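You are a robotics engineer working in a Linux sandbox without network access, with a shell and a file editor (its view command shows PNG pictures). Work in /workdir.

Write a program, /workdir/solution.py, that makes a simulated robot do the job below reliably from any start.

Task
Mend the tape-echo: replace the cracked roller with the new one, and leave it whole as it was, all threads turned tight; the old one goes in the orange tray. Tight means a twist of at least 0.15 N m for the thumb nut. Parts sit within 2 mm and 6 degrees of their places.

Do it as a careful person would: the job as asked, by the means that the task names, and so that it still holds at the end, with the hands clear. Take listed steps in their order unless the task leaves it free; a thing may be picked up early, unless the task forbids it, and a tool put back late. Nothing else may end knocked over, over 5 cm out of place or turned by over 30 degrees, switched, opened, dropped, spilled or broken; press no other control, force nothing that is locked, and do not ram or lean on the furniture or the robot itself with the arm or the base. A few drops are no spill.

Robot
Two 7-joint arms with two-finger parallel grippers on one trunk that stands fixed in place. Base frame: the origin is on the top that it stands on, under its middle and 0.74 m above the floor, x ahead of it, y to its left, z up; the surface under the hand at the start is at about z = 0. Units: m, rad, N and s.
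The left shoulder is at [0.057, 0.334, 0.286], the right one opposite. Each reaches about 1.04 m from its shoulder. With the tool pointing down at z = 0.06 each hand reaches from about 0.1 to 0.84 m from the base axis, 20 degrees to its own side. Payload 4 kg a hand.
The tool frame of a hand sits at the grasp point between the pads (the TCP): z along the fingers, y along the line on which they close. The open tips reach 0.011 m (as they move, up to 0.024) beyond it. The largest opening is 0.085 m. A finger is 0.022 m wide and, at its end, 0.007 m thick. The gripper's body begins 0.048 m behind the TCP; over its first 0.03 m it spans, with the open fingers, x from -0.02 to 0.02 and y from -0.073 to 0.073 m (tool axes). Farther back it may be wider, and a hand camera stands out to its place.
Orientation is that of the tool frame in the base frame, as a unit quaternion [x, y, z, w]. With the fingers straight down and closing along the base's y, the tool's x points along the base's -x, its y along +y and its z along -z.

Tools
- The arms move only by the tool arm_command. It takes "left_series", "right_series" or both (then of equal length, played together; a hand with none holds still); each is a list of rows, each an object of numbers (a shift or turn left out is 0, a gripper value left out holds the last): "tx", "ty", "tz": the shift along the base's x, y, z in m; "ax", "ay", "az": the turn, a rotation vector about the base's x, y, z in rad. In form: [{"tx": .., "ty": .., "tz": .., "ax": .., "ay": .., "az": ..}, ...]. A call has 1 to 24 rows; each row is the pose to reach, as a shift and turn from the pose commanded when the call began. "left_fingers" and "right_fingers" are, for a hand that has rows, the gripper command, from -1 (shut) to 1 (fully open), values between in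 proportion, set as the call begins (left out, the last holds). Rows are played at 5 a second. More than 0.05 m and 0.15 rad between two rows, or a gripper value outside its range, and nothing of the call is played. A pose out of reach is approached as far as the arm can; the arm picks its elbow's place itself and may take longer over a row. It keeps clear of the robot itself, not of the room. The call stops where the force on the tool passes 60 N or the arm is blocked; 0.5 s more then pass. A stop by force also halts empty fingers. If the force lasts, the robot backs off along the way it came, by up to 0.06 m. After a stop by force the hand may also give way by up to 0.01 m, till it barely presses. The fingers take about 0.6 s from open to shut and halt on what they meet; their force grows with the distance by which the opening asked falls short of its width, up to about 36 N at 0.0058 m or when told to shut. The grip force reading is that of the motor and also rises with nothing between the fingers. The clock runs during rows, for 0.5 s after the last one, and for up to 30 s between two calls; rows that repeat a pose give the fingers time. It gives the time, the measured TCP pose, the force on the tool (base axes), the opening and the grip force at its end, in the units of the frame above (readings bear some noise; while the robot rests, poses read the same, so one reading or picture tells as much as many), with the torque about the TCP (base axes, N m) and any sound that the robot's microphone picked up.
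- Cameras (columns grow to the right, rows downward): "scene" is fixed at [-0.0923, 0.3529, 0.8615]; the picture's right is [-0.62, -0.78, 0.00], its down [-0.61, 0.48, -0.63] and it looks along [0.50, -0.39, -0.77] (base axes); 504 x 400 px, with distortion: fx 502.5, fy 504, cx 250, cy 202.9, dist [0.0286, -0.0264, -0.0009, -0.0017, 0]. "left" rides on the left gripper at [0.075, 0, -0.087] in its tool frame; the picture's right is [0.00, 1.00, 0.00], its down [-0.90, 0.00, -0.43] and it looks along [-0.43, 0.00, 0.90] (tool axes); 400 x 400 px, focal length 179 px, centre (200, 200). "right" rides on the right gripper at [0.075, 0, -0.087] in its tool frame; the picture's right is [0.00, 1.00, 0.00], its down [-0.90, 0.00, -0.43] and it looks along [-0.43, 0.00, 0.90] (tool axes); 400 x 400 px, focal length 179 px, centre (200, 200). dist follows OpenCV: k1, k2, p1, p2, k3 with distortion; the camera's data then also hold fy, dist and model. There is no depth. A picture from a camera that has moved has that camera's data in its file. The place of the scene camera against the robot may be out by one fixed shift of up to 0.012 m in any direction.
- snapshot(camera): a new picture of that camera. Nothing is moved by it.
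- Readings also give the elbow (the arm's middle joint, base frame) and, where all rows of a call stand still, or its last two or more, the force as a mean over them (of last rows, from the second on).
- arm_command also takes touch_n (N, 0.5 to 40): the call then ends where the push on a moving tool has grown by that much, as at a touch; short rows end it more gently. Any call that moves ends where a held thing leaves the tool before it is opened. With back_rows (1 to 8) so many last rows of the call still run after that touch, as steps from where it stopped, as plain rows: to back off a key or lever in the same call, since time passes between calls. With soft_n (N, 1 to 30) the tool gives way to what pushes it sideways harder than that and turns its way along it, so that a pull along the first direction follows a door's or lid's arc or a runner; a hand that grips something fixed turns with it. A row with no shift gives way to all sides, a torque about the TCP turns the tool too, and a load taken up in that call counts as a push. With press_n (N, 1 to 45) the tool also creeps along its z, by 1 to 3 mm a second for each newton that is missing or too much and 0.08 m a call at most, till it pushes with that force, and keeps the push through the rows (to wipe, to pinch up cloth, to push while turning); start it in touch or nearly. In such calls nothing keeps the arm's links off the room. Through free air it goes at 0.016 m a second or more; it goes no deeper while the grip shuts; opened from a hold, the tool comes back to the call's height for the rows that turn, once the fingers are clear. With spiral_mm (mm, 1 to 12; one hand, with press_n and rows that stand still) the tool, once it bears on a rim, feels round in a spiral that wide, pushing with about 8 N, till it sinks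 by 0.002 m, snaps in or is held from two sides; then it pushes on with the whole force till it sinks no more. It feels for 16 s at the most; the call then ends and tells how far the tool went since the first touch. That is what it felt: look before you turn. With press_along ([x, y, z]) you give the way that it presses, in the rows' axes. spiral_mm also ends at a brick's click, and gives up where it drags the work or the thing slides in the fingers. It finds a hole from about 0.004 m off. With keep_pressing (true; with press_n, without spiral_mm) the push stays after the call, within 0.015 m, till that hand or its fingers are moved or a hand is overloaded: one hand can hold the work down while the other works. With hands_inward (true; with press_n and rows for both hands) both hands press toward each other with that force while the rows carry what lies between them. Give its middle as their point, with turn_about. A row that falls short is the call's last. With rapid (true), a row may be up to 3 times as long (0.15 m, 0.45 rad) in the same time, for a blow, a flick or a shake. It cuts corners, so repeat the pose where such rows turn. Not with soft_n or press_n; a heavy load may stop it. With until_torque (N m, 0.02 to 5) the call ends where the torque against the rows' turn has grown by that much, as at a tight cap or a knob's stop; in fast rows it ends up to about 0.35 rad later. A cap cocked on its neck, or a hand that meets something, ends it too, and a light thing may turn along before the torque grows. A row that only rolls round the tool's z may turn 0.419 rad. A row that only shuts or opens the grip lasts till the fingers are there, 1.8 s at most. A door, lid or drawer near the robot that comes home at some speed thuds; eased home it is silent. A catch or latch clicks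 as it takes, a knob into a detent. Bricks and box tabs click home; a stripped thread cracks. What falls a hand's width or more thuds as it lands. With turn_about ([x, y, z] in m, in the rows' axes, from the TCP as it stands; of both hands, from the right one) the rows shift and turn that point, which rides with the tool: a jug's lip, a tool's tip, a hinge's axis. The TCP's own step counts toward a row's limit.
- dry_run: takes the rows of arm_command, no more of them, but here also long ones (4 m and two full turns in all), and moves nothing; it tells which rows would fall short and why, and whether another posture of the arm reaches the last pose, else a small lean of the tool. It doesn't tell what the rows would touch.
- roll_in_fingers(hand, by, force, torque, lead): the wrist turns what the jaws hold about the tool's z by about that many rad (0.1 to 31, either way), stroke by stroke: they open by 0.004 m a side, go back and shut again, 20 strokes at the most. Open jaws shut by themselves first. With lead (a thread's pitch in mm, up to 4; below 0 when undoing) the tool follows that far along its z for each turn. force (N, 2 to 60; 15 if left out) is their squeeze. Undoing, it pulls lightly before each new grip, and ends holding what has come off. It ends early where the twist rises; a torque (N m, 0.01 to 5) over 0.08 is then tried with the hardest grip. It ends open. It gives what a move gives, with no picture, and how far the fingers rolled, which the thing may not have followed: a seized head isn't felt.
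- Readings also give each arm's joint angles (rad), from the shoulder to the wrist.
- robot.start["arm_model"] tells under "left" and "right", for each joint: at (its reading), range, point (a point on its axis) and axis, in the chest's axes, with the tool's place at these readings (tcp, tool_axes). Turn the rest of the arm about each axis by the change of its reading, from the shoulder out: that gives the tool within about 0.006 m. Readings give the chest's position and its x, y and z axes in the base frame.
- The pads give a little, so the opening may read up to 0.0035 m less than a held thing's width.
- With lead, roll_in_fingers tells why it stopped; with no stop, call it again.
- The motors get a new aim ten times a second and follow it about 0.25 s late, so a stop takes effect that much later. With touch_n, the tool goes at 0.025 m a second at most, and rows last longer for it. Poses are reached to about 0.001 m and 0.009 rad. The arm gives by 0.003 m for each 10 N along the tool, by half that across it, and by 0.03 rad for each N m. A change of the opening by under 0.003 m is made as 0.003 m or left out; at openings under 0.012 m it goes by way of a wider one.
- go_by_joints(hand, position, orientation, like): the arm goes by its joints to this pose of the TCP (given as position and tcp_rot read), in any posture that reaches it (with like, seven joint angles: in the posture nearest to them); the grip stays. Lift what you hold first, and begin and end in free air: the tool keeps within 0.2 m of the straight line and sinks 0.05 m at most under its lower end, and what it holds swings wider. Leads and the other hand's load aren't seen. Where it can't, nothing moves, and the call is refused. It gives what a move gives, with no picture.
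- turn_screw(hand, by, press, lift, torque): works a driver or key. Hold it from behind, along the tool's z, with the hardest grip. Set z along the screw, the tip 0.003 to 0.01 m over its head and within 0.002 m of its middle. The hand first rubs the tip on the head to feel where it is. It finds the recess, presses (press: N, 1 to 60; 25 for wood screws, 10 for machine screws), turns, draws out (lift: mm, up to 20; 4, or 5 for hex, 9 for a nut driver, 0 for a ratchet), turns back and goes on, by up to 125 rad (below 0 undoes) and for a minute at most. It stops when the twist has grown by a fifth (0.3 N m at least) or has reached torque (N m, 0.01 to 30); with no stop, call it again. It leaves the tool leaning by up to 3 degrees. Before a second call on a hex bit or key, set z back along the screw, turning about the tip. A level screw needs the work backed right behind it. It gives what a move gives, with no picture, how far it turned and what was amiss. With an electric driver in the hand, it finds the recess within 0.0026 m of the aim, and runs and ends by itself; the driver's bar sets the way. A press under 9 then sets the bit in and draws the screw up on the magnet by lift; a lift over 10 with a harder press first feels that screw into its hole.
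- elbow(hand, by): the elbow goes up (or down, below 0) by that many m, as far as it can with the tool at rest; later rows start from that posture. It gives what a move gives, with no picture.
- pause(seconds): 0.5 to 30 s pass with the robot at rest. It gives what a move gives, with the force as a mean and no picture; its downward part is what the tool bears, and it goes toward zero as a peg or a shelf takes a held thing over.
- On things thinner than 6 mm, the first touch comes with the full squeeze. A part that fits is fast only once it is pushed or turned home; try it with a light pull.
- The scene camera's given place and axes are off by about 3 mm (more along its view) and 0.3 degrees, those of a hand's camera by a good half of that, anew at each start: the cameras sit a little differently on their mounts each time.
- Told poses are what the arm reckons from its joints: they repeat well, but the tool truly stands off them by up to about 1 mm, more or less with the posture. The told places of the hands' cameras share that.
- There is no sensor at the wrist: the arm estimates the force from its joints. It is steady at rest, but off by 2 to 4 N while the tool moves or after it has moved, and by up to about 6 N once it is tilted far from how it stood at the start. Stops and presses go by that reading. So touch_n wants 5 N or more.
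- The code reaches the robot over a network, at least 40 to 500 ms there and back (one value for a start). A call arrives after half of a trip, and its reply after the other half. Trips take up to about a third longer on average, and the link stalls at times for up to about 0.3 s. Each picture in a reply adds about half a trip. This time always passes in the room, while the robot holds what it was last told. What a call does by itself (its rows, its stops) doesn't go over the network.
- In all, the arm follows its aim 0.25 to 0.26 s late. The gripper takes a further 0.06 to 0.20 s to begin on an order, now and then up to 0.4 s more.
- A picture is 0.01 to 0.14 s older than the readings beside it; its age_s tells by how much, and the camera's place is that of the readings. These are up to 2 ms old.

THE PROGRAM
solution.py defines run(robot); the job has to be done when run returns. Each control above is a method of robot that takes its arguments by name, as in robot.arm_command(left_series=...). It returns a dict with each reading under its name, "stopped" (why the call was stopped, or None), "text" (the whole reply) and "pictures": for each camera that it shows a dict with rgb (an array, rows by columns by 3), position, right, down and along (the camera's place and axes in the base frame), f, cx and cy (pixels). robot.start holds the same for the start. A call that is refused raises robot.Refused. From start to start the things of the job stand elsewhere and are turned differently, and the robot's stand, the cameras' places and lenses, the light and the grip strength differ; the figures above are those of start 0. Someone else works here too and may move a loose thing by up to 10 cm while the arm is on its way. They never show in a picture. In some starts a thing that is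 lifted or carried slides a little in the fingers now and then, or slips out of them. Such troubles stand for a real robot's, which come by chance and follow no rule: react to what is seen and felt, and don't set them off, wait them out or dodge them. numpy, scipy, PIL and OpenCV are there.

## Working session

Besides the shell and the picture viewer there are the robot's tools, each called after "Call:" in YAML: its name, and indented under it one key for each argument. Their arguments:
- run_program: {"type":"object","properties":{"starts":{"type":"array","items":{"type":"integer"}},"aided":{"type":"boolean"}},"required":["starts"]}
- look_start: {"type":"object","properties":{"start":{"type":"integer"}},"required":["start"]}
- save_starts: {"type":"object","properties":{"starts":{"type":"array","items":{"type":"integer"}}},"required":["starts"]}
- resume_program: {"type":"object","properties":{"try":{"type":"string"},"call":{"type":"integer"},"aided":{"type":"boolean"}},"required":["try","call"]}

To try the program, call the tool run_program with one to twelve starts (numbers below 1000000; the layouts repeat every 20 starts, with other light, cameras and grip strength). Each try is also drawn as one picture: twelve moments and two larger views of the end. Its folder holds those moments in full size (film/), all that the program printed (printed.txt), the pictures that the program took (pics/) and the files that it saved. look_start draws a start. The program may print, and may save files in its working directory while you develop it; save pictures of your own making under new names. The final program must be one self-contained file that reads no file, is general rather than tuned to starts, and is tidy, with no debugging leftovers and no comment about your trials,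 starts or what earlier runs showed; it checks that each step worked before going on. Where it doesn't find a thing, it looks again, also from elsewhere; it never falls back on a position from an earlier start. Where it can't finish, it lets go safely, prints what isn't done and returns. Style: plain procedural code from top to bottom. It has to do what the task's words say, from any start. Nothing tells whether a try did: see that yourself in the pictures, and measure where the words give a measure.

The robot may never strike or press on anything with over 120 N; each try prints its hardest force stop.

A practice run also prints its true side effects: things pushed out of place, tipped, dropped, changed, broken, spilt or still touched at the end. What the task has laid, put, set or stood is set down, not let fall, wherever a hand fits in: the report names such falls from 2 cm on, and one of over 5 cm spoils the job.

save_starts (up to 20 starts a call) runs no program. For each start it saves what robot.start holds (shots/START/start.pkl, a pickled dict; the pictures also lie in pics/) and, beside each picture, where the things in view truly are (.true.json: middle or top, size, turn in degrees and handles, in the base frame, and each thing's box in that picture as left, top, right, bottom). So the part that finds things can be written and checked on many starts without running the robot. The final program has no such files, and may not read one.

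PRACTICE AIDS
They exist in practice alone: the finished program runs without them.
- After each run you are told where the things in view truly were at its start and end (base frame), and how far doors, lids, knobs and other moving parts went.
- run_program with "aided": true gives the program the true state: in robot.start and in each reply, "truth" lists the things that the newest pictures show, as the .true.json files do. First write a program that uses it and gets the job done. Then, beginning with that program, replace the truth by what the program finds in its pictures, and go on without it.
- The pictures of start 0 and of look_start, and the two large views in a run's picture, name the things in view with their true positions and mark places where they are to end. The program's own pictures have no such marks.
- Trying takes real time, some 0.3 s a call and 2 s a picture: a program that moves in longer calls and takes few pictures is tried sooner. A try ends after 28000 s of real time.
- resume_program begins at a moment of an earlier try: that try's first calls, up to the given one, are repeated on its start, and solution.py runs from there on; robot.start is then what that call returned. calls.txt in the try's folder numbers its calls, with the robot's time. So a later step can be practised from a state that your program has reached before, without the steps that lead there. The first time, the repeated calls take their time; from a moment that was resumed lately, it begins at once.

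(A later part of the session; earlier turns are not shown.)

Call:
run_program:
  starts: [1,2,3,4,6,7,8,11,12,14,16,17]
  aided: true

```text
start 1: the program ran to its end; ended at 17 s after 20 calls; force stops 0; side effects: none; picture: runs/007_start1/film.png
truly, at the start (base frame, m): new roller middle [0.404, 0.07, 0.015], turned -63.0 degrees; head cover middle [0.263, -0.03, 0.079], turned -90.0 degrees; thumb nut middle [0.263, 0.052, 0.105], turned -90.0 degrees; thumb nut middle [0.263, -0.112, 0.105], turned -90.0 degrees; orange tray top [0.37, -0.255, 0.013], turned -90.0 degrees; echo repeats knob middle [0.334, 0.04, 0.067], turned to 0.0 degrees (shut -135.0, open 135.0); leaflet middle [0.562, -0.04, 0.133], turned -92.0 degrees; echo speed knob middle [0.334, -0.03, 0.067], turned to 0.0 degrees (shut -135.0, open 135.0); echo blend knob middle [0.334, -0.1, 0.067], turned to 0.0 degrees (shut -135.0, open 135.0); scrap tray middle [0.37, -0.255, 0.021], turned -90.0 degrees; tape echo middle [0.275, -0.03, 0.06], turned -90.0 degrees; green parts board middle [0.285, -0.03, 0.005], turned -90.0 degrees; drum key middle [0.779, 0.299, 0.066], turned -70.0 degrees
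truly, at the end (base frame, m): new roller middle [0.404, 0.07, 0.015], turned -63.0 degrees; head cover middle [0.263, -0.03, 0.079], turned -90.0 degrees; thumb nut middle [0.263, 0.052, 0.105], turned -90.0 degrees; thumb nut middle [0.263, -0.112, 0.105], turned -90.0 degrees; orange tray top [0.37, -0.255, 0.013], turned -90.0 degrees; echo repeats knob middle [0.334, 0.04, 0.067], turned to 0.0 degrees (shut -135.0, open 135.0); echo speed knob middle [0.334, -0.03, 0.067], turned to 0.0 degrees (shut -135.0, open 135.0); tape echo middle [0.275, -0.03, 0.06], turned -90.0 degrees; green parts board middle [0.285, -0.03, 0.005], turned -90.0 degrees; echo blend knob middle [0.334, -0.1, 0.067], turned to 0.0 degrees (shut -135.0, open 135.0); leaflet middle [0.562, -0.04, 0.133], turned -92.0 degrees; scrap tray middle [0.37, -0.255, 0.021], turned -90.0 degrees; drum tension gauge middle [0.81, 0.16, 0.112], turned -90.0 degrees; drum key middle [0.779, 0.299, 0.066], turned -70.0 degrees; board wiper middle [0.8, -0.1, 0.075], turned -10.0 degrees
truly, parts that move: echo repeats knob turns from -135 (shut) to 135 (open) degrees: 0 at the start, 0 to 0 on the way, 0 at the end; echo speed knob turns from -135 (shut) to 135 (open) degrees: 0 at the start, 0 to 0 on the way, 0 at the end; echo blend knob turns from -135 (shut) to 135 (open) degrees: 0 at the start, 0 to 0 on the way, 0 at the end
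[1.2 2306] both l p=[0.3293, 0.1703, 0.3197] e=[-0.7, 0.3, -0.3] yaw=-0.1/0.0 t=[-0.0, -0.3] q7=2.587 el=[0.07, 0.34, 0.71] F=[1.0, 0.4, -0.2] Mz=-0.03 gap=0.0852 ff=0.0 
[1.2 2306] both r p=[0.3292, -0.1697, 0.3192] e=[-0.8, 0.3, -0.8] yaw=-0.1/0.0 t=[-0.1, -0.2] q7=2.379 el=[0.11, -0.38, 0.7] F=[-1.0, 2.6, -1.3] Mz=-0.11 gap=0.0852 ff=0.0 
[3.8 2309] park l p=[0.3793, 0.5209, 0.3599] e=[-0.7, 0.9, -0.1] yaw=63.1/63.0 t=[-0.1, 0.1] q7=2.583 el=[0.11, 0.37, 0.7] F=[-0.1, 1.1, 0.9] Mz=-0.03 gap=0.0852 ff=0.0 
[5.3 2310]  r p=[0.2947, -0.0298, 0.2199] e=[-0.3, 0.2, -0.1] yaw=-0.1/0.0 t=[-0.1, 0.0] q7=1.756 el=[0.25, -0.31, 0.66] F=[-0.5, 0.7, -0.7] Mz=-0.14 gap=0.0852 ff=0.1 
[6.3 2312]  r p=[0.2627, -0.03, 0.1604] e=[-0.3, 0.0, 0.4] yaw=0.0/0.0 t=[-0.1, -0.1] q7=1.599 el=[0.26, -0.28, 0.65] F=[-0.6, -0.2, -0.8] Mz=-0.12 gap=0.0852 ff=0.0 
[8.1 2314]  r p=[0.2628, -0.0295, 0.1603] e=[-0.2, 0.5, 0.3] yaw=-90.0/-90.0 t=[-0.2, -0.1] q7=0.681 el=[0.12, -0.21, 0.68] F=[-2.4, 2.5, -2.6] Mz=-0.12 gap=0.0852 ff=0.0 
[9.8 2316]  r p=[0.2631, -0.0294, 0.16] e=[0.1, 0.6, 0.0] yaw=-180.0/-179.9 t=[0.1, -0.2] q7=-0.15 el=[-0.01, -0.08, 0.61] F=[-2.1, 2.2, -3.0] Mz=-0.23 gap=0.0852 ff=0.1 
[10.9 2318]  r p=[0.2623, -0.112, 0.1501] e=[-0.7, 0.0, 0.1] yaw=-179.7/-179.9 t=[0.5, -0.1] q7=0.035 el=[0.01, -0.11, 0.64] F=[-1.0, 2.3, -2.1] Mz=-0.12 gap=0.0852 ff=0.0 
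[13.8 2321]  r p=[0.2635, -0.1119, 0.1496] e=[0.5, 0.1, -0.4] yaw=0.5/0.0 t=[0.1, -0.3] q7=1.894 el=[0.2, -0.32, 0.68] F=[-1.6, 1.1, -2.2] Mz=-0.12 gap=0.0852 ff=0.0 
[15.6 2324]  r p=[0.4042, 0.0703, 0.16] e=[0.2, 0.3, 0.0] yaw=0.1/0.0 t=[-0.1, 0.2] q7=1.88 el=[0.32, -0.21, 0.59] F=[-2.7, 0.3, -3.6] Mz=-0.13 gap=0.0852 ff=0.0 
   T new roller [0.404, 0.07, 0.015] -63.0 0 [0.028, 0.028, 0.012] [0.009, 0.021]
[16.7 2325]  r p=[0.4033, 0.0704, 0.0846] e=[-0.7, 0.4, -0.4] yaw=0.2/0.0 t=[0.0, 0.0] q7=1.819 el=[0.34, -0.19, 0.56] F=[-2.7, 2.1, -2.3] Mz=-0.04 gap=0.0452 ff=0.0 
   T new roller [0.404, 0.07, 0.015] -63.0 0 [0.028, 0.028, 0.012] [0.009, 0.021]
[0.482, 0.864, -0.681, 1.499, 0.606, 0.997, 1.819]

start 2: the program ran to its end; ended at 26 s after 22 calls; force stops 0; side effects: none; picture: runs/007_start2/film.png
truly, at the start (base frame, m): new roller middle [0.397, 0.255, 0.015], turned 176.0 degrees; head cover middle [0.263, 0.12, 0.079], turned -90.0 degrees; thumb nut middle [0.263, 0.202, 0.105], turned -90.0 degrees; thumb nut middle [0.263, 0.038, 0.105], turned -90.0 degrees; orange tray top [0.37, -0.105, 0.013], turned -90.0 degrees; echo blend knob middle [0.334, 0.05, 0.067], turned to 0.0 degrees (shut -135.0, open 135.0); echo speed knob middle [0.334, 0.12, 0.067], turned to 0.0 degrees (shut -135.0, open 135.0); scrap tray middle [0.37, -0.105, 0.021], turned -90.0 degrees; leaflet middle [0.547, 0.132, 0.133], turned -90.0 degrees; echo repeats knob middle [0.334, 0.19, 0.067], turned to 0.0 degrees (shut -135.0, open 135.0); tape echo middle [0.275, 0.12, 0.06], turned -90.0 degrees; green parts board middle [0.285, 0.12, 0.005], turned -90.0 degrees
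truly, at the end (base frame, m): new roller middle [0.397, 0.255, 0.015], turned 176.0 degrees; head cover middle [0.263, 0.12, 0.079], turned -90.0 degrees; thumb nut middle [0.263, 0.202, 0.105], turned -90.0 degrees; thumb nut middle [0.263, 0.038, 0.105], turned -90.0 degrees; orange tray top [0.37, -0.105, 0.013], turned -90.0 degrees; echo repeats knob middle [0.334, 0.19, 0.067], turned to 0.0 degrees (shut -135.0, open 135.0); echo speed knob middle [0.334, 0.12, 0.067], turned to 0.0 degrees (shut -135.0, open 135.0); leaflet middle [0.547, 0.132, 0.133], turned -90.0 degrees; tape echo middle [0.275, 0.12, 0.06], turned -90.0 degrees; green parts board middle [0.285, 0.12, 0.005], turned -90.0 degrees; echo blend knob middle [0.334, 0.05, 0.067], turned to 0.0 degrees (shut -135.0, open 135.0); scrap tray middle [0.37, -0.105, 0.021], turned -90.0 degrees
truly, parts that move: echo blend knob turns from -135 (shut) to 135 (open) degrees: 0 at the start, 0 to 0 on the way, 0 at the end; echo speed knob turns from -135 (shut) to 135 (open) degrees: 0 at the start, 0 to 0 on the way, 0 at the end; echo repeats knob turns from -135 (shut) to 135 (open) degrees: 0 at the start, 0 to 0 on the way, 0 at the end
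[1.3 2308] rise l p=[0.3795, 0.3527, 0.4] e=[-0.5, -0.4, 0.0] yaw=0.1/0.1 t=[0.1, -0.1] q7=2.555 el=[0.12, 0.53, 0.65] F=[1.0, 0.7, 0.3] Mz=-0.01 gap=0.0851 ff=0.1 
[7.5 2313] joints l p=[0.3802, 0.2504, 0.3998] e=[0.0, 0.0, 0.0] yaw=-0.2/-0.2 t=[0.1, -0.0] q7=2.871 el=[0.08, 0.34, 0.71] F=[0.1, 1.4, 1.8] Mz=-0.02 gap=0.0851 ff=0.0 
[-0.236, 0.059, -0.51, 1.51, 0.031, 1.581, 2.871]
[9.0 2315] both l p=[0.3293, 0.1692, 0.3197] e=[-0.7, -0.8, -0.3] yaw=-0.2/0.0 t=[0.2, -0.0] q7=2.574 el=[0.08, 0.34, 0.71] F=[0.8, 1.8, 0.8] Mz=-0.14 gap=0.0851 ff=0.0 
[9.0 2315] both r p=[0.3294, -0.17, 0.3201] e=[-0.6, 0.0, 0.1] yaw=0.0/0.0 t=[0.1, 0.0] q7=2.613 el=[0.07, -0.33, 0.71] F=[0.6, 0.3, 1.5] Mz=0.04 gap=0.0851 ff=0.1 
[12.3 2318] park r p=[0.3807, -0.5192, 0.3598] e=[0.7, 0.8, -0.2] yaw=-62.9/-63.0 t=[0.3, -0.0] q7=2.688 el=[0.13, -0.34, 0.7] F=[-0.9, -0.3, -1.7] Mz=-0.05 gap=0.0851 ff=0.1 
[13.6 2319]  l p=[0.2947, 0.1191, 0.2206] e=[-0.3, -0.9, 0.6] yaw=0.3/0.0 t=[0.1, 0.1] q7=2.222 el=[0.14, 0.33, 0.7] F=[0.8, 1.6, 1.1] Mz=-0.07 gap=0.0851 ff=0.1 
[14.7 2321]  l p=[0.2618, 0.1196, 0.1603] e=[-1.2, -0.4, 0.3] yaw=0.2/0.0 t=[-0.0, 0.1] q7=2.046 el=[0.17, 0.32, 0.69] F=[-0.6, 0.0, 0.4] Mz=0.18 gap=0.0851 ff=0.0 
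[16.6 2323]  l p=[0.263, 0.1195, 0.1606] e=[0.0, -0.5, 0.6] yaw=90.2/90.0 t=[-0.0, 0.3] q7=0.895 el=[0.1, 0.26, 0.7] F=[1.3, 1.3, -0.7] Mz=-0.02 gap=0.0851 ff=0.1 
[18.5 2326]  l p=[0.2633, 0.1188, 0.1605] e=[0.3, -1.2, 0.5] yaw=180.6/179.9 t=[0.0, -0.3] q7=0.042 el=[-0.0, 0.11, 0.64] F=[-1.4, -0.7, 0.3] Mz=0.05 gap=0.0851 ff=0.0 
[19.6 2328]  l p=[0.2624, 0.2021, 0.1499] e=[-0.6, 0.1, -0.1] yaw=180.3/179.9 t=[-0.5, -0.1] q7=0.244 el=[0.03, 0.15, 0.67] F=[-0.9, -0.4, 1.2] Mz=0.09 gap=0.0851 ff=0.1 
[22.8 2331]  l p=[0.2631, 0.2016, 0.1505] e=[0.1, -0.4, 0.5] yaw=0.0/0.0 t=[0.1, 0.1] q7=2.543 el=[0.1, 0.32, 0.7] F=[-0.6, 0.7, 0.1] Mz=-0.03 gap=0.0851 ff=0.2 
[24.5 2333]  l p=[0.3972, 0.2553, 0.1597] e=[0.2, 0.3, -0.3] yaw=0.3/0.0 t=[0.1, 0.3] q7=2.88 el=[0.18, 0.32, 0.69] F=[0.0, 0.6, 1.0] Mz=-0.02 gap=0.0851 ff=0.0 
   T new roller [0.397, 0.255, 0.015] 176.0 0 [0.028, 0.028, 0.012] [0.009, 0.021]
[25.6 2336]  l p=[0.3967, 0.2543, 0.0851] e=[-0.3, -0.7, 0.1] yaw=0.3/0.0 t=[-0.2, -0.1] q7=2.791 el=[0.24, 0.32, 0.66] F=[0.1, 0.1, 0.5] Mz=0.15 gap=0.0451 ff=0.0 
   T new roller [0.397, 0.255, 0.015] 176.0 0 [0.028, 0.028, 0.012] [0.009, 0.021]
[0.098, 0.459, -0.154, 2.149, 0.127, 0.539, 2.791]

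start 3: the program ran to its end; ended at 36 s after 22 calls; force stops 0; side effects: none; picture: runs/007_start3/film.png
truly, at the start (base frame, m): new roller middle [0.344, 0.244, 0.015], turned -5.0 degrees; head cover middle [0.263, 0.07, 0.079], turned -90.0 degrees; thumb nut middle [0.263, 0.152, 0.105], turned -90.0 degrees; thumb nut middle [0.263, -0.012, 0.105], turned -90.0 degrees; orange tray top [0.37, -0.155, 0.013], turned -90.0 degrees; echo blend knob middle [0.334, 0.0, 0.067], turned to 0.0 degrees (shut -135.0, open 135.0); echo speed knob middle [0.334, 0.07, 0.067], turned to 0.0 degrees (shut -135.0, open 135.0); leaflet middle [0.56, 0.044, 0.133], turned -88.0 degrees; scrap tray middle [0.37, -0.155, 0.021], turned -90.0 degrees; echo repeats knob middle [0.334, 0.14, 0.067], turned to 0.0 degrees (shut -135.0, open 135.0); tape echo middle [0.275, 0.07, 0.06], turned -90.0 degrees; green parts board middle [0.285, 0.07, 0.005], turned -90.0 degrees; drum key middle [0.779, 0.399, 0.066], turned -70.0 degrees; drum tension gauge middle [0.81, 0.26, 0.112], turned -90.0 degrees
truly, at the end (base frame, m): new roller middle [0.344, 0.244, 0.015], turned -5.0 degrees; head cover middle [0.263, 0.07, 0.079], turned -90.0 degrees; thumb nut middle [0.263, 0.152, 0.105], turned -90.0 degrees; thumb nut middle [0.263, -0.012, 0.105], turned -90.0 degrees; orange tray top [0.37, -0.155, 0.013], turned -90.0 degrees; echo repeats knob middle [0.334, 0.14, 0.067], turned to 0.0 degrees (shut -135.0, open 135.0); echo speed knob middle [0.334, 0.07, 0.067], turned to 0.0 degrees (shut -135.0, open 135.0); tape echo middle [0.275, 0.07, 0.06], turned -90.0 degrees; green parts board middle [0.285, 0.07, 0.005], turned -90.0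 degrees; echo blend knob middle [0.334, 0.0, 0.067], turned to 0.0 degrees (shut -135.0, open 135.0); leaflet middle [0.56, 0.044, 0.133], turned -88.0 degrees; scrap tray middle [0.37, -0.155, 0.021], turned -90.0 degrees
truly, parts that move: echo blend knob turns from -135 (shut) to 135 (open) degrees: 0 at the start, 0 to 0 on the way, 0 at the end; echo speed knob turns from -135 (shut) to 135 (open) degrees: 0 at the start, 0 to 0 on the way, 0 at the end; echo repeats knob turns from -135 (shut) to 135 (open) degrees: 0 at the start, 0 to 0 on the way, 0 at the end
[1.2 2306] rise l p=[0.3801, 0.3621, 0.3999] e=[0.1, 0.3, -0.1] yaw=360.0/360.0 t=[-0.1, -0.2] q7=-3.06 el=[0.06, 0.34, 0.71] F=[-0.3, 1.2, -0.2] Mz=0.07 gap=0.0853 ff=0.0 
[19.0 2318] joints l p=[0.3796, 0.2496, 0.4001] e=[0.0, 0.0, 0.0] yaw=0.1/0.1 t=[0.2, 0.0] q7=2.861 el=[0.08, 0.34, 0.71] F=[0.3, 0.4, 0.4] Mz=-0.18 gap=0.0853 ff=0.0 
[-0.272, 0.059, -0.552, 1.51, 0.033, 1.581, 2.861]
[20.2 2319] both l p=[0.3294, 0.1705, 0.3196] e=[-0.6, 0.5, -0.4] yaw=0.1/0.0 t=[0.5, 0.0] q7=2.567 el=[0.08, 0.34, 0.71] F=[0.5, 1.5, 0.8] Mz=0.09 gap=0.0853 ff=0.0 
[20.2 2319] both r p=[0.3296, -0.1701, 0.3203] e=[-0.4, -0.1, 0.3] yaw=-0.0/0.0 t=[0.2, -0.2] q7=2.606 el=[0.07, -0.33, 0.71] F=[1.4, 0.8, 0.4] Mz=-0.05 gap=0.0853 ff=0.0 
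[23.4 2323] park r p=[0.3806, -0.5193, 0.3604] e=[0.6, 0.7, 0.4] yaw=-63.0/-63.0 t=[-0.3, 0.2] q7=2.634 el=[0.12, -0.35, 0.7] F=[0.8, -0.5, -0.4] Mz=0.04 gap=0.0853 ff=0.1 
[24.8 2324]  l p=[0.2952, 0.0701, 0.2197] e=[0.2, 0.1, -0.3] yaw=0.1/0.0 t=[0.5, 0.0] q7=2.053 el=[0.18, 0.31, 0.69] F=[0.6, 0.0, 0.2] Mz=-0.08 gap=0.0853 ff=0.0 
[25.9 2326]  l p=[0.263, 0.0706, 0.1603] e=[0.0, 0.6, 0.3] yaw=0.1/0.0 t=[0.2, 0.0] q7=1.892 el=[0.2, 0.29, 0.68] F=[-0.7, 0.2, 1.4] Mz=0.02 gap=0.0853 ff=0.0 
[27.7 2328]  l p=[0.2635, 0.0707, 0.1601] e=[0.5, 0.7, 0.1] yaw=90.0/90.0 t=[-0.2, -0.2] q7=0.853 el=[0.1, 0.22, 0.69] F=[-1.2, 0.1, 1.0] Mz=-0.15 gap=0.0853 ff=0.1 
[29.6 2331]  l p=[0.2632, 0.0705, 0.1598] e=[0.2, 0.5, -0.2] yaw=179.8/179.9 t=[-0.1, -0.2] q7=0.075 el=[-0.03, 0.06, 0.59] F=[-0.2, 0.4, 0.6] Mz=-0.15 gap=0.0853 ff=0.1 
[30.6 2333]  l p=[0.2629, 0.1526, 0.1497] e=[-0.1, 0.6, -0.3] yaw=179.7/179.9 t=[-0.3, -0.1] q7=0.293 el=[0.0, 0.08, 0.62] F=[0.0, 0.3, 0.9] Mz=-0.09 gap=0.0853 ff=0.0 
[33.7 2336]  l p=[0.2632, 0.1522, 0.1495] e=[0.2, 0.2, -0.5] yaw=-0.2/0.0 t=[-0.1, -0.2] q7=2.222 el=[0.14, 0.32, 0.7] F=[0.8, 0.9, -0.4] Mz=0.03 gap=0.0853 ff=0.1 
[35.1 2338]  l p=[0.3444, 0.2446, 0.16] e=[0.4, 0.6, 0.0] yaw=0.1/0.0 t=[-0.2, -0.1] q7=2.676 el=[0.15, 0.35, 0.7] F=[0.7, 0.5, -0.2] Mz=-0.05 gap=0.0853 ff=0.1 
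   T new roller [0.344, 0.244, 0.015] -5.0 0 [0.028, 0.028, 0.012] [0.009, 0.021]
[36.2 2339]  l p=[0.3438, 0.2446, 0.0843] e=[-0.2, 0.6, -0.7] yaw=0.0/0.0 t=[-0.1, 0.0] q7=2.494 el=[0.23, 0.34, 0.67] F=[-0.1, -0.2, 0.0] Mz=0.0 gap=0.0451 ff=0.1 
   T new roller [0.344, 0.244, 0.015] -5.0 0 [0.028, 0.028, 0.012] [0.009, 0.021]
[-0.024, 0.421, -0.398, 2.29, 0.342, 0.485, 2.494]

start 4: the program ran to its end; ended at 28 s after 22 calls; force stops 0; side effects: none; picture: runs/007_start4/film.png
truly, at the start (base frame, m): new roller middle [0.462, 0.171, 0.015], turned 36.0 degrees; head cover middle [0.313, 0.07, 0.079], turned -90.0 degrees; thumb nut middle [0.313, 0.152, 0.105], turned -90.0 degrees; thumb nut middle [0.313, -0.012, 0.105], turned -90.0 degrees; orange tray top [0.42, -0.155, 0.013], turned -90.0 degrees; echo blend knob middle [0.384, 0.0, 0.067], turned to 0.0 degrees (shut -135.0, open 135.0); echo repeats knob middle [0.384, 0.14, 0.067], turned to 0.0 degrees (shut -135.0, open 135.0); echo speed knob middle [0.384, 0.07, 0.067], turned to 0.0 degrees (shut -135.0, open 135.0); scrap tray middle [0.42, -0.155, 0.021], turned -90.0 degrees; tape echo middle [0.325, 0.07, 0.06], turned -90.0 degrees; leaflet middle [0.597, 0.04, 0.133], turned -89.0 degrees; green parts board middle [0.335, 0.07, 0.005], turned -90.0 degrees
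truly, at the end (base frame, m): new roller middle [0.462, 0.171, 0.015], turned 36.0 degrees; head cover middle [0.313, 0.07, 0.079], turned -90.0 degrees; thumb nut middle [0.313, 0.152, 0.105], turned -90.0 degrees; thumb nut middle [0.313, -0.012, 0.105], turned -90.0 degrees; orange tray top [0.42, -0.155, 0.013], turned -90.0 degrees; echo repeats knob middle [0.384, 0.14, 0.067], turned to 0.0 degrees (shut -135.0, open 135.0); echo speed knob middle [0.384, 0.07, 0.067], turned to 0.0 degrees (shut -135.0, open 135.0); tape echo middle [0.325, 0.07, 0.06], turned -90.0 degrees; leaflet middle [0.597, 0.04, 0.133], turned -89.0 degrees; green parts board middle [0.335, 0.07, 0.005], turned -90.0 degrees; echo blend knob middle [0.384, 0.0, 0.067], turned to 0.0 degrees (shut -135.0, open 135.0); scrap tray middle [0.42, -0.155, 0.021], turned -90.0 degrees
truly, parts that move: echo blend knob turns from -135 (shut) to 135 (open) degrees: 0 at the start, 0 to 0 on the way, 0 at the end; echo repeats knob turns from -135 (shut) to 135 (open) degrees: 0 at the start, 0 to 0 on the way, 0 at the end; echo speed knob turns from -135 (shut) to 135 (open) degrees: 0 at the start, 0 to 0 on the way, 0 at the end
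[1.0 2276] rise l p=[0.3795, 0.2801, 0.4001] e=[-0.5, 0.1, 0.1] yaw=0.2/0.1 t=[-0.2, -0.2] q7=2.353 el=[0.16, 0.51, 0.65] F=[-0.5, 0.7, -0.2] Mz=-0.07 gap=0.0852 ff=0.1 
[7.9 2281] joints l p=[0.3796, 0.2505, 0.3996] e=[0.0, 0.0, 0.0] yaw=-0.1/-0.1 t=[-0.2, 0.1] q7=2.873 el=[0.08, 0.34, 0.71] F=[-0.9, 0.1, 1.9] Mz=0.11 gap=0.0852 ff=0.1 
[-0.265, 0.059, -0.536, 1.511, 0.026, 1.581, 2.873]
[9.9 2283] both l p=[0.331, 0.1702, 0.3208] e=[1.0, 0.2, 0.8] yaw=-0.1/0.0 t=[-0.2, 0.0] q7=2.587 el=[0.08, 0.34, 0.71] F=[0.0, 0.6, 1.2] Mz=0.06 gap=0.0852 ff=0.1 
[9.9 2283] both r p=[0.3302, -0.1699, 0.32] e=[0.2, 0.1, 0.0] yaw=0.0/0.0 t=[0.0, 0.0] q7=2.602 el=[0.07, -0.33, 0.71] F=[-0.5, 1.6, 1.2] Mz=0.02 gap=0.0852 ff=0.0 
[12.7 2287] park r p=[0.3798, -0.5212, 0.3594] e=[-0.2, -1.2, -0.6] yaw=-62.9/-63.0 t=[0.3, -0.0] q7=2.641 el=[0.12, -0.35, 0.7] F=[1.3, -1.1, 2.9] Mz=0.11 gap=0.0852 ff=0.1 
[14.2 2289]  l p=[0.346, 0.0695, 0.2203] e=[1.0, -0.5, 0.3] yaw=-0.2/0.0 t=[0.0, 0.2] q7=2.124 el=[0.21, 0.31, 0.68] F=[-0.9, 0.4, 1.8] Mz=0.1 gap=0.0852 ff=0.1 
[15.5 2291]  l p=[0.3143, 0.07, 0.1608] e=[1.3, 0.0, 0.8] yaw=-0.2/0.0 t=[-0.1, 0.0] q7=1.991 el=[0.22, 0.29, 0.67] F=[-1.0, 0.5, 0.4] Mz=0.02 gap=0.0852 ff=0.1 
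[17.6 2294]  l p=[0.3136, 0.0693, 0.1613] e=[0.6, -0.7, 1.3] yaw=90.3/90.0 t=[0.1, -0.1] q7=1.004 el=[0.12, 0.2, 0.68] F=[-0.7, 1.4, 0.1] Mz=-0.03 gap=0.0852 ff=0.1 
[19.6 2296]  l p=[0.3135, 0.0695, 0.1608] e=[0.5, -0.5, 0.8] yaw=180.0/179.9 t=[-0.1, -0.1] q7=0.234 el=[0.02, 0.0, 0.55] F=[-0.5, 0.0, 0.8] Mz=0.18 gap=0.0852 ff=0.1 
[20.9 2299]  l p=[0.3135, 0.1517, 0.1507] e=[0.5, -0.3, 0.7] yaw=180.0/179.9 t=[-0.3, 0.0] q7=0.473 el=[0.05, 0.03, 0.58] F=[-0.4, -0.2, 0.9] Mz=0.0 gap=0.0852 ff=0.0 
[24.8 2303]  l p=[0.3132, 0.1511, 0.1509] e=[0.2, -0.9, 0.9] yaw=0.1/0.0 t=[-0.1, -0.3] q7=2.241 el=[0.18, 0.32, 0.69] F=[-0.7, 1.3, 1.2] Mz=0.06 gap=0.0852 ff=0.0 
[26.5 2305]  l p=[0.4623, 0.1714, 0.1607] e=[0.3, 0.4, 0.7] yaw=0.1/0.0 t=[-0.2, 0.2] q7=2.454 el=[0.27, 0.34, 0.65] F=[-0.4, -1.4, 0.1] Mz=-0.05 gap=0.0852 ff=0.1 
   T new roller [0.462, 0.171, 0.015] 36.0 0 [0.028, 0.028, 0.012] [0.009, 0.021]
[27.9 2307]  l p=[0.4623, 0.1701, 0.0853] e=[0.3, -0.9, 0.3] yaw=0.1/0.0 t=[-0.1, -0.0] q7=2.365 el=[0.31, 0.33, 0.62] F=[-0.9, 0.4, 1.2] Mz=-0.01 gap=0.0452 ff=0.0 
   T new roller [0.462, 0.171, 0.015] 36.0 0 [0.028, 0.028, 0.012] [0.009, 0.021]
[0.037, 0.649, -0.499, 1.852, 0.436, 0.75, 2.365]

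start 6: the program ran to its end; ended at 20 s after 20 calls; force stops 0; side effects: none; picture: runs/007_start6/film.png
truly, at the start (base frame, m): new roller middle [0.449, 0.188, 0.015], turned 109.0 degrees; head cover middle [0.313, 0.07, 0.079], turned -90.0 degrees; thumb nut middle [0.313, 0.152, 0.105], turned -90.0 degrees; thumb nut middle [0.313, -0.012, 0.105], turned -90.0 degrees; orange tray top [0.42, -0.155, 0.013], turned -90.0 degrees; echo blend knob middle [0.384, 0.0, 0.067], turned to 0.0 degrees (shut -135.0, open 135.0); echo repeats knob middle [0.384, 0.14, 0.067], turned to 0.0 degrees (shut -135.0, open 135.0); scrap tray middle [0.42, -0.155, 0.021], turned -90.0 degrees; leaflet middle [0.603, 0.031, 0.133], turned -87.0 degrees; echo speed knob middle [0.384, 0.07, 0.067], turned to 0.0 degrees (shut -135.0, open 135.0); tape echo middle [0.325, 0.07, 0.06], turned -90.0 degrees; green parts board middle [0.335, 0.07, 0.005], turned -90.0 degrees
truly, at the end (base frame, m): new roller middle [0.449, 0.188, 0.015], turned 109.0 degrees; head cover middle [0.313, 0.07, 0.079], turned -90.0 degrees; thumb nut middle [0.313, 0.152, 0.105], turned -90.0 degrees; thumb nut middle [0.313, -0.012, 0.105], turned -90.0 degrees; orange tray top [0.42, -0.155, 0.013], turned -90.0 degrees; echo repeats knob middle [0.384, 0.14, 0.067], turned to 0.0 degrees (shut -135.0, open 135.0); echo speed knob middle [0.384, 0.07, 0.067], turned to 0.0 degrees (shut -135.0, open 135.0); tape echo middle [0.325, 0.07, 0.06], turned -90.0 degrees; green parts board middle [0.335, 0.07, 0.005], turned -90.0 degrees; echo blend knob middle [0.384, 0.0, 0.067], turned to 0.0 degrees (shut -135.0, open 135.0); leaflet middle [0.603, 0.031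, 0.133], turned -87.0 degrees; scrap tray middle [0.42, -0.155, 0.021], turned -90.0 degrees
truly, parts that move: echo blend knob turns from -135 (shut) to 135 (open) degrees: 0 at the start, 0 to 0 on the way, 0 at the end; echo repeats knob turns from -135 (shut) to 135 (open) degrees: 0 at the start, 0 to 0 on the way, 0 at the end; echo speed knob turns from -135 (shut) to 135 (open) degrees: 0 at the start, 0 to 0 on the way, 0 at the end
[1.2 2333] both l p=[0.3301, 0.1697, 0.3193] e=[0.1, -0.3, -0.7] yaw=-0.1/0.0 t=[0.1, 0.1] q7=2.608 el=[0.07, 0.33, 0.71] F=[-0.8, 0.6, 2.9] Mz=0.04 gap=0.0851 ff=0.2 
[1.2 2333] both r p=[0.3295, -0.1704, 0.3199] e=[-0.5, -0.4, -0.1] yaw=-0.1/0.0 t=[0.1, -0.5] q7=2.594 el=[0.07, -0.34, 0.71] F=[1.2, -0.2, 1.1] Mz=-0.16 gap=0.0851 ff=0.1 
[4.5 2337] park r p=[0.3805, -0.5188, 0.3599] e=[0.5, 1.2, -0.1] yaw=-62.9/-63.0 t=[-0.2, -0.0] q7=2.594 el=[0.11, -0.36, 0.7] F=[0.8, -0.5, 1.1] Mz=-0.06 gap=0.0851 ff=0.1 
[6.6 2339]  l p=[0.3449, 0.0698, 0.2203] e=[-0.1, -0.2, 0.3] yaw=-0.1/0.0 t=[0.0, 0.0] q7=2.334 el=[0.16, 0.27, 0.69] F=[-2.4, 0.9, -0.6] Mz=0.16 gap=0.0851 ff=0.2 
[7.8 2341]  l p=[0.3131, 0.0704, 0.1604] e=[0.1, 0.4, 0.4] yaw=-0.1/0.0 t=[0.0, 0.0] q7=2.243 el=[0.18, 0.25, 0.68] F=[-0.3, -0.8, 1.3] Mz=0.14 gap=0.0851 ff=0.0 
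[9.6 2343]  l p=[0.3124, 0.0704, 0.1606] e=[-0.6, 0.4, 0.6] yaw=89.9/90.0 t=[-0.2, 0.1] q7=1.312 el=[0.07, 0.14, 0.66] F=[-2.3, 0.8, 0.2] Mz=0.03 gap=0.0851 ff=0.0 
[11.7 2345]  l p=[0.3133, 0.0697, 0.1606] e=[0.3, -0.3, 0.6] yaw=180.2/179.9 t=[0.0, -0.3] q7=0.183 el=[0.02, 0.02, 0.57] F=[-0.9, 2.5, 0.5] Mz=0.01 gap=0.0851 ff=0.1 
[13.1 2347]  l p=[0.313, 0.1525, 0.1502] e=[0.0, 0.5, 0.2] yaw=179.9/179.9 t=[-0.0, -0.0] q7=0.421 el=[0.05, 0.04, 0.59] F=[-0.5, 1.1, 0.8] Mz=0.21 gap=0.0851 ff=0.1 
[16.8 2351]  l p=[0.3123, 0.152, 0.1503] e=[-0.7, -0.0, 0.3] yaw=0.1/0.0 t=[-0.1, 0.1] q7=2.215 el=[0.19, 0.33, 0.69] F=[-1.5, 0.1, -0.1] Mz=0.07 gap=0.0851 ff=0.1 
[18.5 2353]  l p=[0.4495, 0.1885, 0.1597] e=[0.5, 0.5, -0.3] yaw=0.1/0.0 t=[-0.1, 0.2] q7=2.447 el=[0.26, 0.36, 0.66] F=[0.4, -1.3, 1.4] Mz=0.14 gap=0.0851 ff=0.0 
   T new roller [0.449, 0.188, 0.015] 109.0 0 [0.028, 0.028, 0.012] [0.009, 0.021]
[19.6 2354]  l p=[0.4491, 0.1872, 0.0851] e=[0.1, -0.8, 0.1] yaw=0.1/0.0 t=[-0.0, 0.2] q7=2.347 el=[0.31, 0.34, 0.63] F=[-1.5, 0.5, 0.5] Mz=0.01 gap=0.0451 ff=0.1 
   T new roller [0.449, 0.188, 0.015] 109.0 0 [0.028, 0.028, 0.012] [0.009, 0.021]
[-0.028, 0.634, -0.546, 1.909, 0.475, 0.733, 2.347]

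start 7: the program ran to its end; ended at 23 s after 20 calls; force stops 0; side effects: none; picture: runs/007_start7/film.png
truly, at the start (base frame, m): new roller middle [0.442, 0.121, 0.015], turned -23.0 degrees; head cover middle [0.313, 0.07, 0.079], turned -90.0 degrees; thumb nut middle [0.313, 0.152, 0.105], turned -90.0 degrees; thumb nut middle [0.313, -0.012, 0.105], turned -90.0 degrees; orange tray top [0.42, -0.155, 0.013], turned -90.0 degrees; echo repeats knob middle [0.384, 0.14, 0.067], turned to 0.0 degrees (shut -135.0, open 135.0); echo speed knob middle [0.384, 0.07, 0.067], turned to 0.0 degrees (shut -135.0, open 135.0); echo blend knob middle [0.384, 0.0, 0.067], turned to 0.0 degrees (shut -135.0, open 135.0); tape echo middle [0.325, 0.07, 0.06], turned -90.0 degrees; scrap tray middle [0.42, -0.155, 0.021], turned -90.0 degrees; green parts board middle [0.335, 0.07, 0.005], turned -90.0 degrees; leaflet middle [0.606, 0.029, 0.133], turned -88.0 degrees
truly, at the end (base frame, m): new roller middle [0.438, 0.058, 0.015], turned -31.0 degrees; head cover middle [0.313, 0.07, 0.079], turned -90.0 degrees; thumb nut middle [0.313, 0.152, 0.105], turned -90.0 degrees; thumb nut middle [0.313, -0.012, 0.105], turned -90.0 degrees; orange tray top [0.42, -0.155, 0.013], turned -90.0 degrees; echo repeats knob middle [0.384, 0.14, 0.067], turned to 0.0 degrees (shut -135.0, open 135.0); echo speed knob middle [0.384, 0.07, 0.067], turned to 0.0 degrees (shut -135.0, open 135.0); echo blend knob middle [0.384, 0.0, 0.067], turned to 0.0 degrees (shut -135.0, open 135.0); tape echo middle [0.325, 0.07, 0.06], turned -90.0 degrees; green parts board middle [0.335, 0.07, 0.005], turned -90.0 degrees; leaflet middle [0.606, 0.029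, 0.133], turned -88.0 degrees; scrap tray middle [0.42, -0.155, 0.021], turned -90.0 degrees; board wiper middle [0.85, 0.0, 0.075], turned -10.0 degrees; drum tension gauge middle [0.86, 0.26, 0.112], turned -90.0 degrees
truly, parts that move: echo repeats knob turns from -135 (shut) to 135 (open) degrees: 0 at the start, 0 to 0 on the way, 0 at the end; echo speed knob turns from -135 (shut) to 135 (open) degrees: 0 at the start, 0 to 0 on the way, 0 at the end; echo blend knob turns from -135 (shut) to 135 (open) degrees: 0 at the start, 0 to 0 on the way, 0 at the end
[1.3 2276] both l p=[0.3299, 0.1699, 0.3205] e=[-0.1, -0.1, 0.5] yaw=-0.1/0.0 t=[0.1, 0.1] q7=2.611 el=[0.07, 0.33, 0.71] F=[-1.7, 0.7, 1.7] Mz=0.22 gap=0.0852 ff=0.0 
[1.3 2276] both r p=[0.3302, -0.1703, 0.3197] e=[0.2, -0.3, -0.3] yaw=0.0/0.0 t=[0.1, 0.0] q7=2.599 el=[0.07, -0.33, 0.71] F=[-0.8, 0.1, -1.2] Mz=0.08 gap=0.0852 ff=0.0 
[5.2 2281] park r p=[0.3805, -0.5193, 0.3607] e=[0.5, 0.7, 0.7] yaw=-62.9/-63.0 t=[0.2, 0.3] q7=2.615 el=[0.11, -0.36, 0.7] F=[1.2, -0.6, -1.1] Mz=0.06 gap=0.0852 ff=0.0 
[6.9 2283]  l p=[0.3446, 0.0698, 0.2194] e=[-0.4, -0.2, -0.6] yaw=-0.1/0.0 t=[0.1, 0.1] q7=2.367 el=[0.16, 0.26, 0.69] F=[-1.7, 1.5, 0.8] Mz=-0.1 gap=0.0852 ff=0.0 
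[8.5 2285]  l p=[0.3129, 0.0697, 0.1599] e=[-0.1, -0.3, -0.1] yaw=0.0/0.0 t=[0.1, 0.0] q7=2.283 el=[0.17, 0.25, 0.68] F=[-0.5, 1.6, 1.7] Mz=0.03 gap=0.0852 ff=0.1 
[10.8 2288]  l p=[0.3131, 0.0692, 0.1603] e=[0.1, -0.8, 0.3] yaw=90.1/90.0 t=[-0.1, 0.2] q7=1.377 el=[0.06, 0.12, 0.65] F=[-1.4, 1.8, 1.2] Mz=0.09 gap=0.0852 ff=0.0 
[13.2 2292]  l p=[0.3136, 0.0695, 0.1604] e=[0.6, -0.5, 0.4] yaw=180.1/179.9 t=[-0.1, -0.5] q7=0.304 el=[0.01, -0.02, 0.52] F=[-1.1, 2.5, 0.5] Mz=0.04 gap=0.0852 ff=0.0 
[14.9 2295]  l p=[0.3131, 0.1525, 0.1498] e=[0.1, 0.5, -0.2] yaw=179.9/179.9 t=[-0.5, -0.2] q7=0.564 el=[0.05, -0.0, 0.54] F=[-1.1, 0.8, 1.2] Mz=-0.05 gap=0.0852 ff=0.0 
[18.2 2298]  l p=[0.3128, 0.1523, 0.1501] e=[-0.2, 0.3, 0.1] yaw=-0.2/0.0 t=[-0.2, 0.1] q7=2.327 el=[0.17, 0.31, 0.69] F=[-0.5, 1.2, 0.8] Mz=-0.08 gap=0.0852 ff=0.0 
[20.2 2301]  l p=[0.4427, 0.1211, 0.1602] e=[0.7, 0.1, 0.2] yaw=-0.1/0.0 t=[0.0, 0.1] q7=2.398 el=[0.26, 0.3, 0.65] F=[-1.9, 1.0, 1.2] Mz=-0.11 gap=0.0852 ff=0.1 
   T new roller [0.442, 0.121, 0.015] -23.0 0 [0.028, 0.028, 0.012] [0.009, 0.021]
[22.6 2304]  l p=[0.4427, 0.1209, 0.085] e=[0.7, -0.1, 0.0] yaw=-0.1/0.0 t=[-0.0, -0.1] q7=2.325 el=[0.3, 0.28, 0.63] F=[0.1, 1.5, 1.6] Mz=0.06 gap=0.0452 ff=0.1 
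   T new roller [0.438, 0.058, 0.015] -31.0 0 [0.028, 0.028, 0.012] [0.009, 0.021]
[0.225, 0.634, -0.4, 1.843, 0.351, 0.733, 2.325]

start 8: the program ran to its end; ended at 27 s after 22 calls; force stops 0; side effects: none; picture: runs/007_start8/film.png
truly, at the start (base frame, m): new roller middle [0.414, 0.06, 0.015], turned -91.0 degrees; head cover middle [0.263, -0.08, 0.079], turned -90.0 degrees; thumb nut middle [0.263, 0.002, 0.105], turned -90.0 degrees; thumb nut middle [0.263, -0.162, 0.105], turned -90.0 degrees; orange tray top [0.37, -0.305, 0.013], turned -90.0 degrees; scrap tray middle [0.37, -0.305, 0.021], turned -90.0 degrees; echo blend knob middle [0.334, -0.15, 0.067], turned to 0.0 degrees (shut -135.0, open 135.0); echo repeats knob middle [0.334, -0.01, 0.067], turned to 0.0 degrees (shut -135.0, open 135.0); leaflet middle [0.553, -0.104, 0.133], turned -88.0 degrees; echo speed knob middle [0.334, -0.08, 0.067], turned to 0.0 degrees (shut -135.0, open 135.0); tape echo middle [0.275, -0.08, 0.06], turned -90.0 degrees; green parts board middle [0.285, -0.08, 0.005], turned -90.0 degrees
truly, at the end (base frame, m): new roller middle [0.414, 0.06, 0.015], turned -91.0 degrees; head cover middle [0.263, -0.08, 0.079], turned -90.0 degrees; thumb nut middle [0.263, 0.002, 0.105], turned -90.0 degrees; thumb nut middle [0.263, -0.162, 0.105], turned -90.0 degrees; orange tray top [0.37, -0.305, 0.013], turned -90.0 degrees; echo repeats knob middle [0.334, -0.01, 0.067], turned to 0.0 degrees (shut -135.0, open 135.0); echo speed knob middle [0.334, -0.08, 0.067], turned to 0.0 degrees (shut -135.0, open 135.0); tape echo middle [0.275, -0.08, 0.06], turned -90.0 degrees; green parts board middle [0.285, -0.08, 0.005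], turned -90.0 degrees; leaflet middle [0.553, -0.104, 0.133], turned -88.0 degrees; echo blend knob middle [0.334, -0.15, 0.067], turned to 0.0 degrees (shut -135.0, open 135.0); scrap tray middle [0.37, -0.305, 0.021], turned -90.0 degrees; drum tension gauge middle [0.81, 0.11, 0.112], turned -90.0 degrees; drum key middle [0.779, 0.249, 0.066], turned -70.0 degrees
truly, parts that move: echo blend knob turns from -135 (shut) to 135 (open) degrees: 0 at the start, 0 to 0 on the way, 0 at the end; echo repeats knob turns from -135 (shut) to 135 (open) degrees: 0 at the start, 0 to 0 on the way, 0 at the end; echo speed knob turns from -135 (shut) to 135 (open) degrees: 0 at the start, 0 to 0 on the way, 0 at the end
[1.2 2333] rise r p=[0.3794, -0.3566, 0.4003] e=[-0.6, 0.7, 0.3] yaw=-0.1/-0.1 t=[0.1, -0.2] q7=2.471 el=[0.14, -0.55, 0.64] F=[0.8, 1.4, -2.0] Mz=-0.07 gap=0.0853 ff=0.2 
[7.5 2337] joints r p=[0.3798, -0.25, 0.4001] e=[0.0, 0.0, 0.0] yaw=0.2/0.2 t=[-0.1, -0.2] q7=2.868 el=[0.08, -0.34, 0.71] F=[-1.2, -0.2, 1.7] Mz=0.07 gap=0.0853 ff=0.0 
[-0.272, 0.058, -0.55, 1.511, 0.033, 1.58, 2.868]
[8.9 2339] both l p=[0.3299, 0.1706, 0.3198] e=[-0.1, 0.6, -0.2] yaw=0.0/0.0 t=[-0.2, -0.3] q7=2.602 el=[0.07, 0.33, 0.71] F=[0.2, -0.1, -0.6] Mz=0.08 gap=0.0853 ff=0.1 
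[8.9 2339] both r p=[0.3298, -0.1694, 0.3191] e=[-0.2, 0.6, -0.9] yaw=0.1/0.0 t=[-0.3, -0.1] q7=2.569 el=[0.08, -0.34, 0.71] F=[-1.5, 0.7, -1.3] Mz=0.17 gap=0.0853 ff=0.1 
[12.1 2343] park l p=[0.3808, 0.519, 0.3599] e=[0.8, -1.0, -0.1] yaw=62.9/63.0 t=[-0.1, -0.2] q7=2.618 el=[0.11, 0.35, 0.7] F=[-0.1, 1.1, -0.8] Mz=0.25 gap=0.0853 ff=0.0 
[13.6 2344]  r p=[0.2945, -0.0801, 0.2194] e=[-0.5, -0.1, -0.6] yaw=-0.3/0.0 t=[-0.2, -0.1] q7=2.082 el=[0.17, -0.31, 0.69] F=[0.8, 0.0, 0.2] Mz=0.1 gap=0.0853 ff=0.0 
[14.7 2346]  r p=[0.2624, -0.0799, 0.1595] e=[-0.6, 0.1, -0.5] yaw=-0.3/0.0 t=[-0.2, -0.1] q7=1.911 el=[0.19, -0.29, 0.69] F=[0.8, -0.4, 0.4] Mz=0.1 gap=0.0853 ff=0.1 
[16.5 2348]  r p=[0.2631, -0.0807, 0.1602] e=[0.1, -0.7, 0.2] yaw=-90.3/-90.0 t=[-0.2, 0.1] q7=0.848 el=[0.1, -0.23, 0.69] F=[-1.8, -0.6, 0.1] Mz=-0.12 gap=0.0853 ff=0.0 
[18.3 2350]  r p=[0.2628, -0.0798, 0.1604] e=[-0.2, 0.2, 0.4] yaw=-180.5/-179.9 t=[0.2, -0.2] q7=0.068 el=[-0.02, -0.06, 0.6] F=[-1.3, -0.3, 1.9] Mz=0.02 gap=0.0853 ff=0.0 
[19.4 2352]  r p=[0.2623, -0.1621, 0.15] e=[-0.7, -0.1, 0.0] yaw=-180.2/-179.9 t=[0.3, 0.1] q7=0.286 el=[0.01, -0.1, 0.63] F=[-0.5, 2.6, 0.3] Mz=0.03 gap=0.0853 ff=0.0 
[22.5 2355]  r p=[0.2634, -0.1623, 0.15] e=[0.4, -0.3, 0.0] yaw=-0.1/0.0 t=[0.3, -0.0] q7=2.276 el=[0.14, -0.32, 0.7] F=[-0.5, 0.4, 0.3] Mz=0.0 gap=0.0853 ff=0.1 
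[25.1 2357]  r p=[0.4143, 0.0598, 0.16] e=[0.3, -0.2, 0.0] yaw=-0.3/0.0 t=[0.3, -0.0] q7=2.033 el=[0.29, -0.2, 0.61] F=[-2.1, 0.2, -0.5] Mz=-0.08 gap=0.0853 ff=0.2 
   T new roller [0.414, 0.06, 0.015] -91.0 0 [0.028, 0.028, 0.012] [0.009, 0.021]
[26.4 2359]  r p=[0.4144, 0.059, 0.0848] e=[0.4, -1.0, -0.2] yaw=-0.3/0.0 t=[0.3, -0.0] q7=2.002 el=[0.31, -0.17, 0.58] F=[1.3, -0.4, -0.4] Mz=0.11 gap=0.0453 ff=0.1 
   T new roller [0.414, 0.06, 0.015] -91.0 0 [0.028, 0.028, 0.012] [0.009, 0.021]
[0.574, 0.794, -0.438, 1.515, 0.387, 0.916, 2.002]

start 11: the program ran to its end; ended at 25 s after 22 calls; force stops 0; side effects: none; picture: runs/007_start11/film.png
truly, at the start (base frame, m): new roller middle [0.461, 0.033, 0.015], turned -145.0 degrees; head cover middle [0.313, -0.08, 0.079], turned -90.0 degrees; thumb nut middle [0.313, 0.002, 0.105], turned -90.0 degrees; thumb nut middle [0.313, -0.162, 0.105], turned -90.0 degrees; orange tray top [0.42, -0.305, 0.013], turned -90.0 degrees; echo blend knob middle [0.384, -0.15, 0.067], turned to 0.0 degrees (shut -135.0, open 135.0); scrap tray middle [0.42, -0.305, 0.021], turned -90.0 degrees; echo speed knob middle [0.384, -0.08, 0.067], turned to 0.0 degrees (shut -135.0, open 135.0); echo repeats knob middle [0.384, -0.01, 0.067], turned to 0.0 degrees (shut -135.0, open 135.0); tape echo middle [0.325, -0.08, 0.06], turned -90.0 degrees; leaflet middle [0.615, -0.038, 0.133], turned -90.0 degrees; green parts board middle [0.335, -0.08, 0.005], turned -90.0 degrees
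truly, at the end (base frame, m): new roller middle [0.461, 0.033, 0.015], turned -145.0 degrees; head cover middle [0.313, -0.08, 0.079], turned -90.0 degrees; thumb nut middle [0.313, 0.002, 0.105], turned -90.0 degrees; thumb nut middle [0.313, -0.162, 0.105], turned -90.0 degrees; orange tray top [0.42, -0.305, 0.013], turned -90.0 degrees; echo repeats knob middle [0.384, -0.01, 0.067], turned to 0.0 degrees (shut -135.0, open 135.0); echo speed knob middle [0.384, -0.08, 0.067], turned to 0.0 degrees (shut -135.0, open 135.0); leaflet middle [0.615, -0.038, 0.133], turned -90.0 degrees; tape echo middle [0.325, -0.08, 0.06], turned -90.0 degrees; green parts board middle [0.335, -0.08, 0.005], turned -90.0 degrees; echo blend knob middle [0.384, -0.15, 0.067], turned to 0.0 degrees (shut -135.0, open 135.0); scrap tray middle [0.42, -0.305, 0.021], turned -90.0 degrees; label feeder middle [0.156, 0.59, 0.038], turned -90.0 degrees; drum key middle [0.829, 0.249, 0.066], turned -70.0 degrees
truly, parts that move: echo blend knob turns from -135 (shut) to 135 (open) degrees: 0 at the start, 0 to 0 on the way, 0 at the end; echo speed knob turns from -135 (shut) to 135 (open) degrees: 0 at the start, 0 to 0 on the way, 0 at the end; echo repeats knob turns from -135 (shut) to 135 (open) degrees: 0 at the start, 0 to 0 on the way, 0 at the end
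[1.0 2304] rise r p=[0.3799, -0.2799, 0.3994] e=[-0.1, 0.1, -0.6] yaw=-0.1/-0.1 t=[0.1, -0.1] q7=2.361 el=[0.16, -0.5, 0.66] F=[0.1, 1.1, -1.0] Mz=-0.07 gap=0.0853 ff=0.0 
[7.7 2308] joints r p=[0.3799, -0.2501, 0.3995] e=[0.0, 0.0, 0.0] yaw=0.1/0.1 t=[0.0, -0.1] q7=2.875 el=[0.08, -0.34, 0.71] F=[-0.4, 1.9, 0.9] Mz=0.17 gap=0.0853 ff=0.1 
[-0.215, 0.054, -0.485, 1.513, 0.026, 1.578, 2.875]
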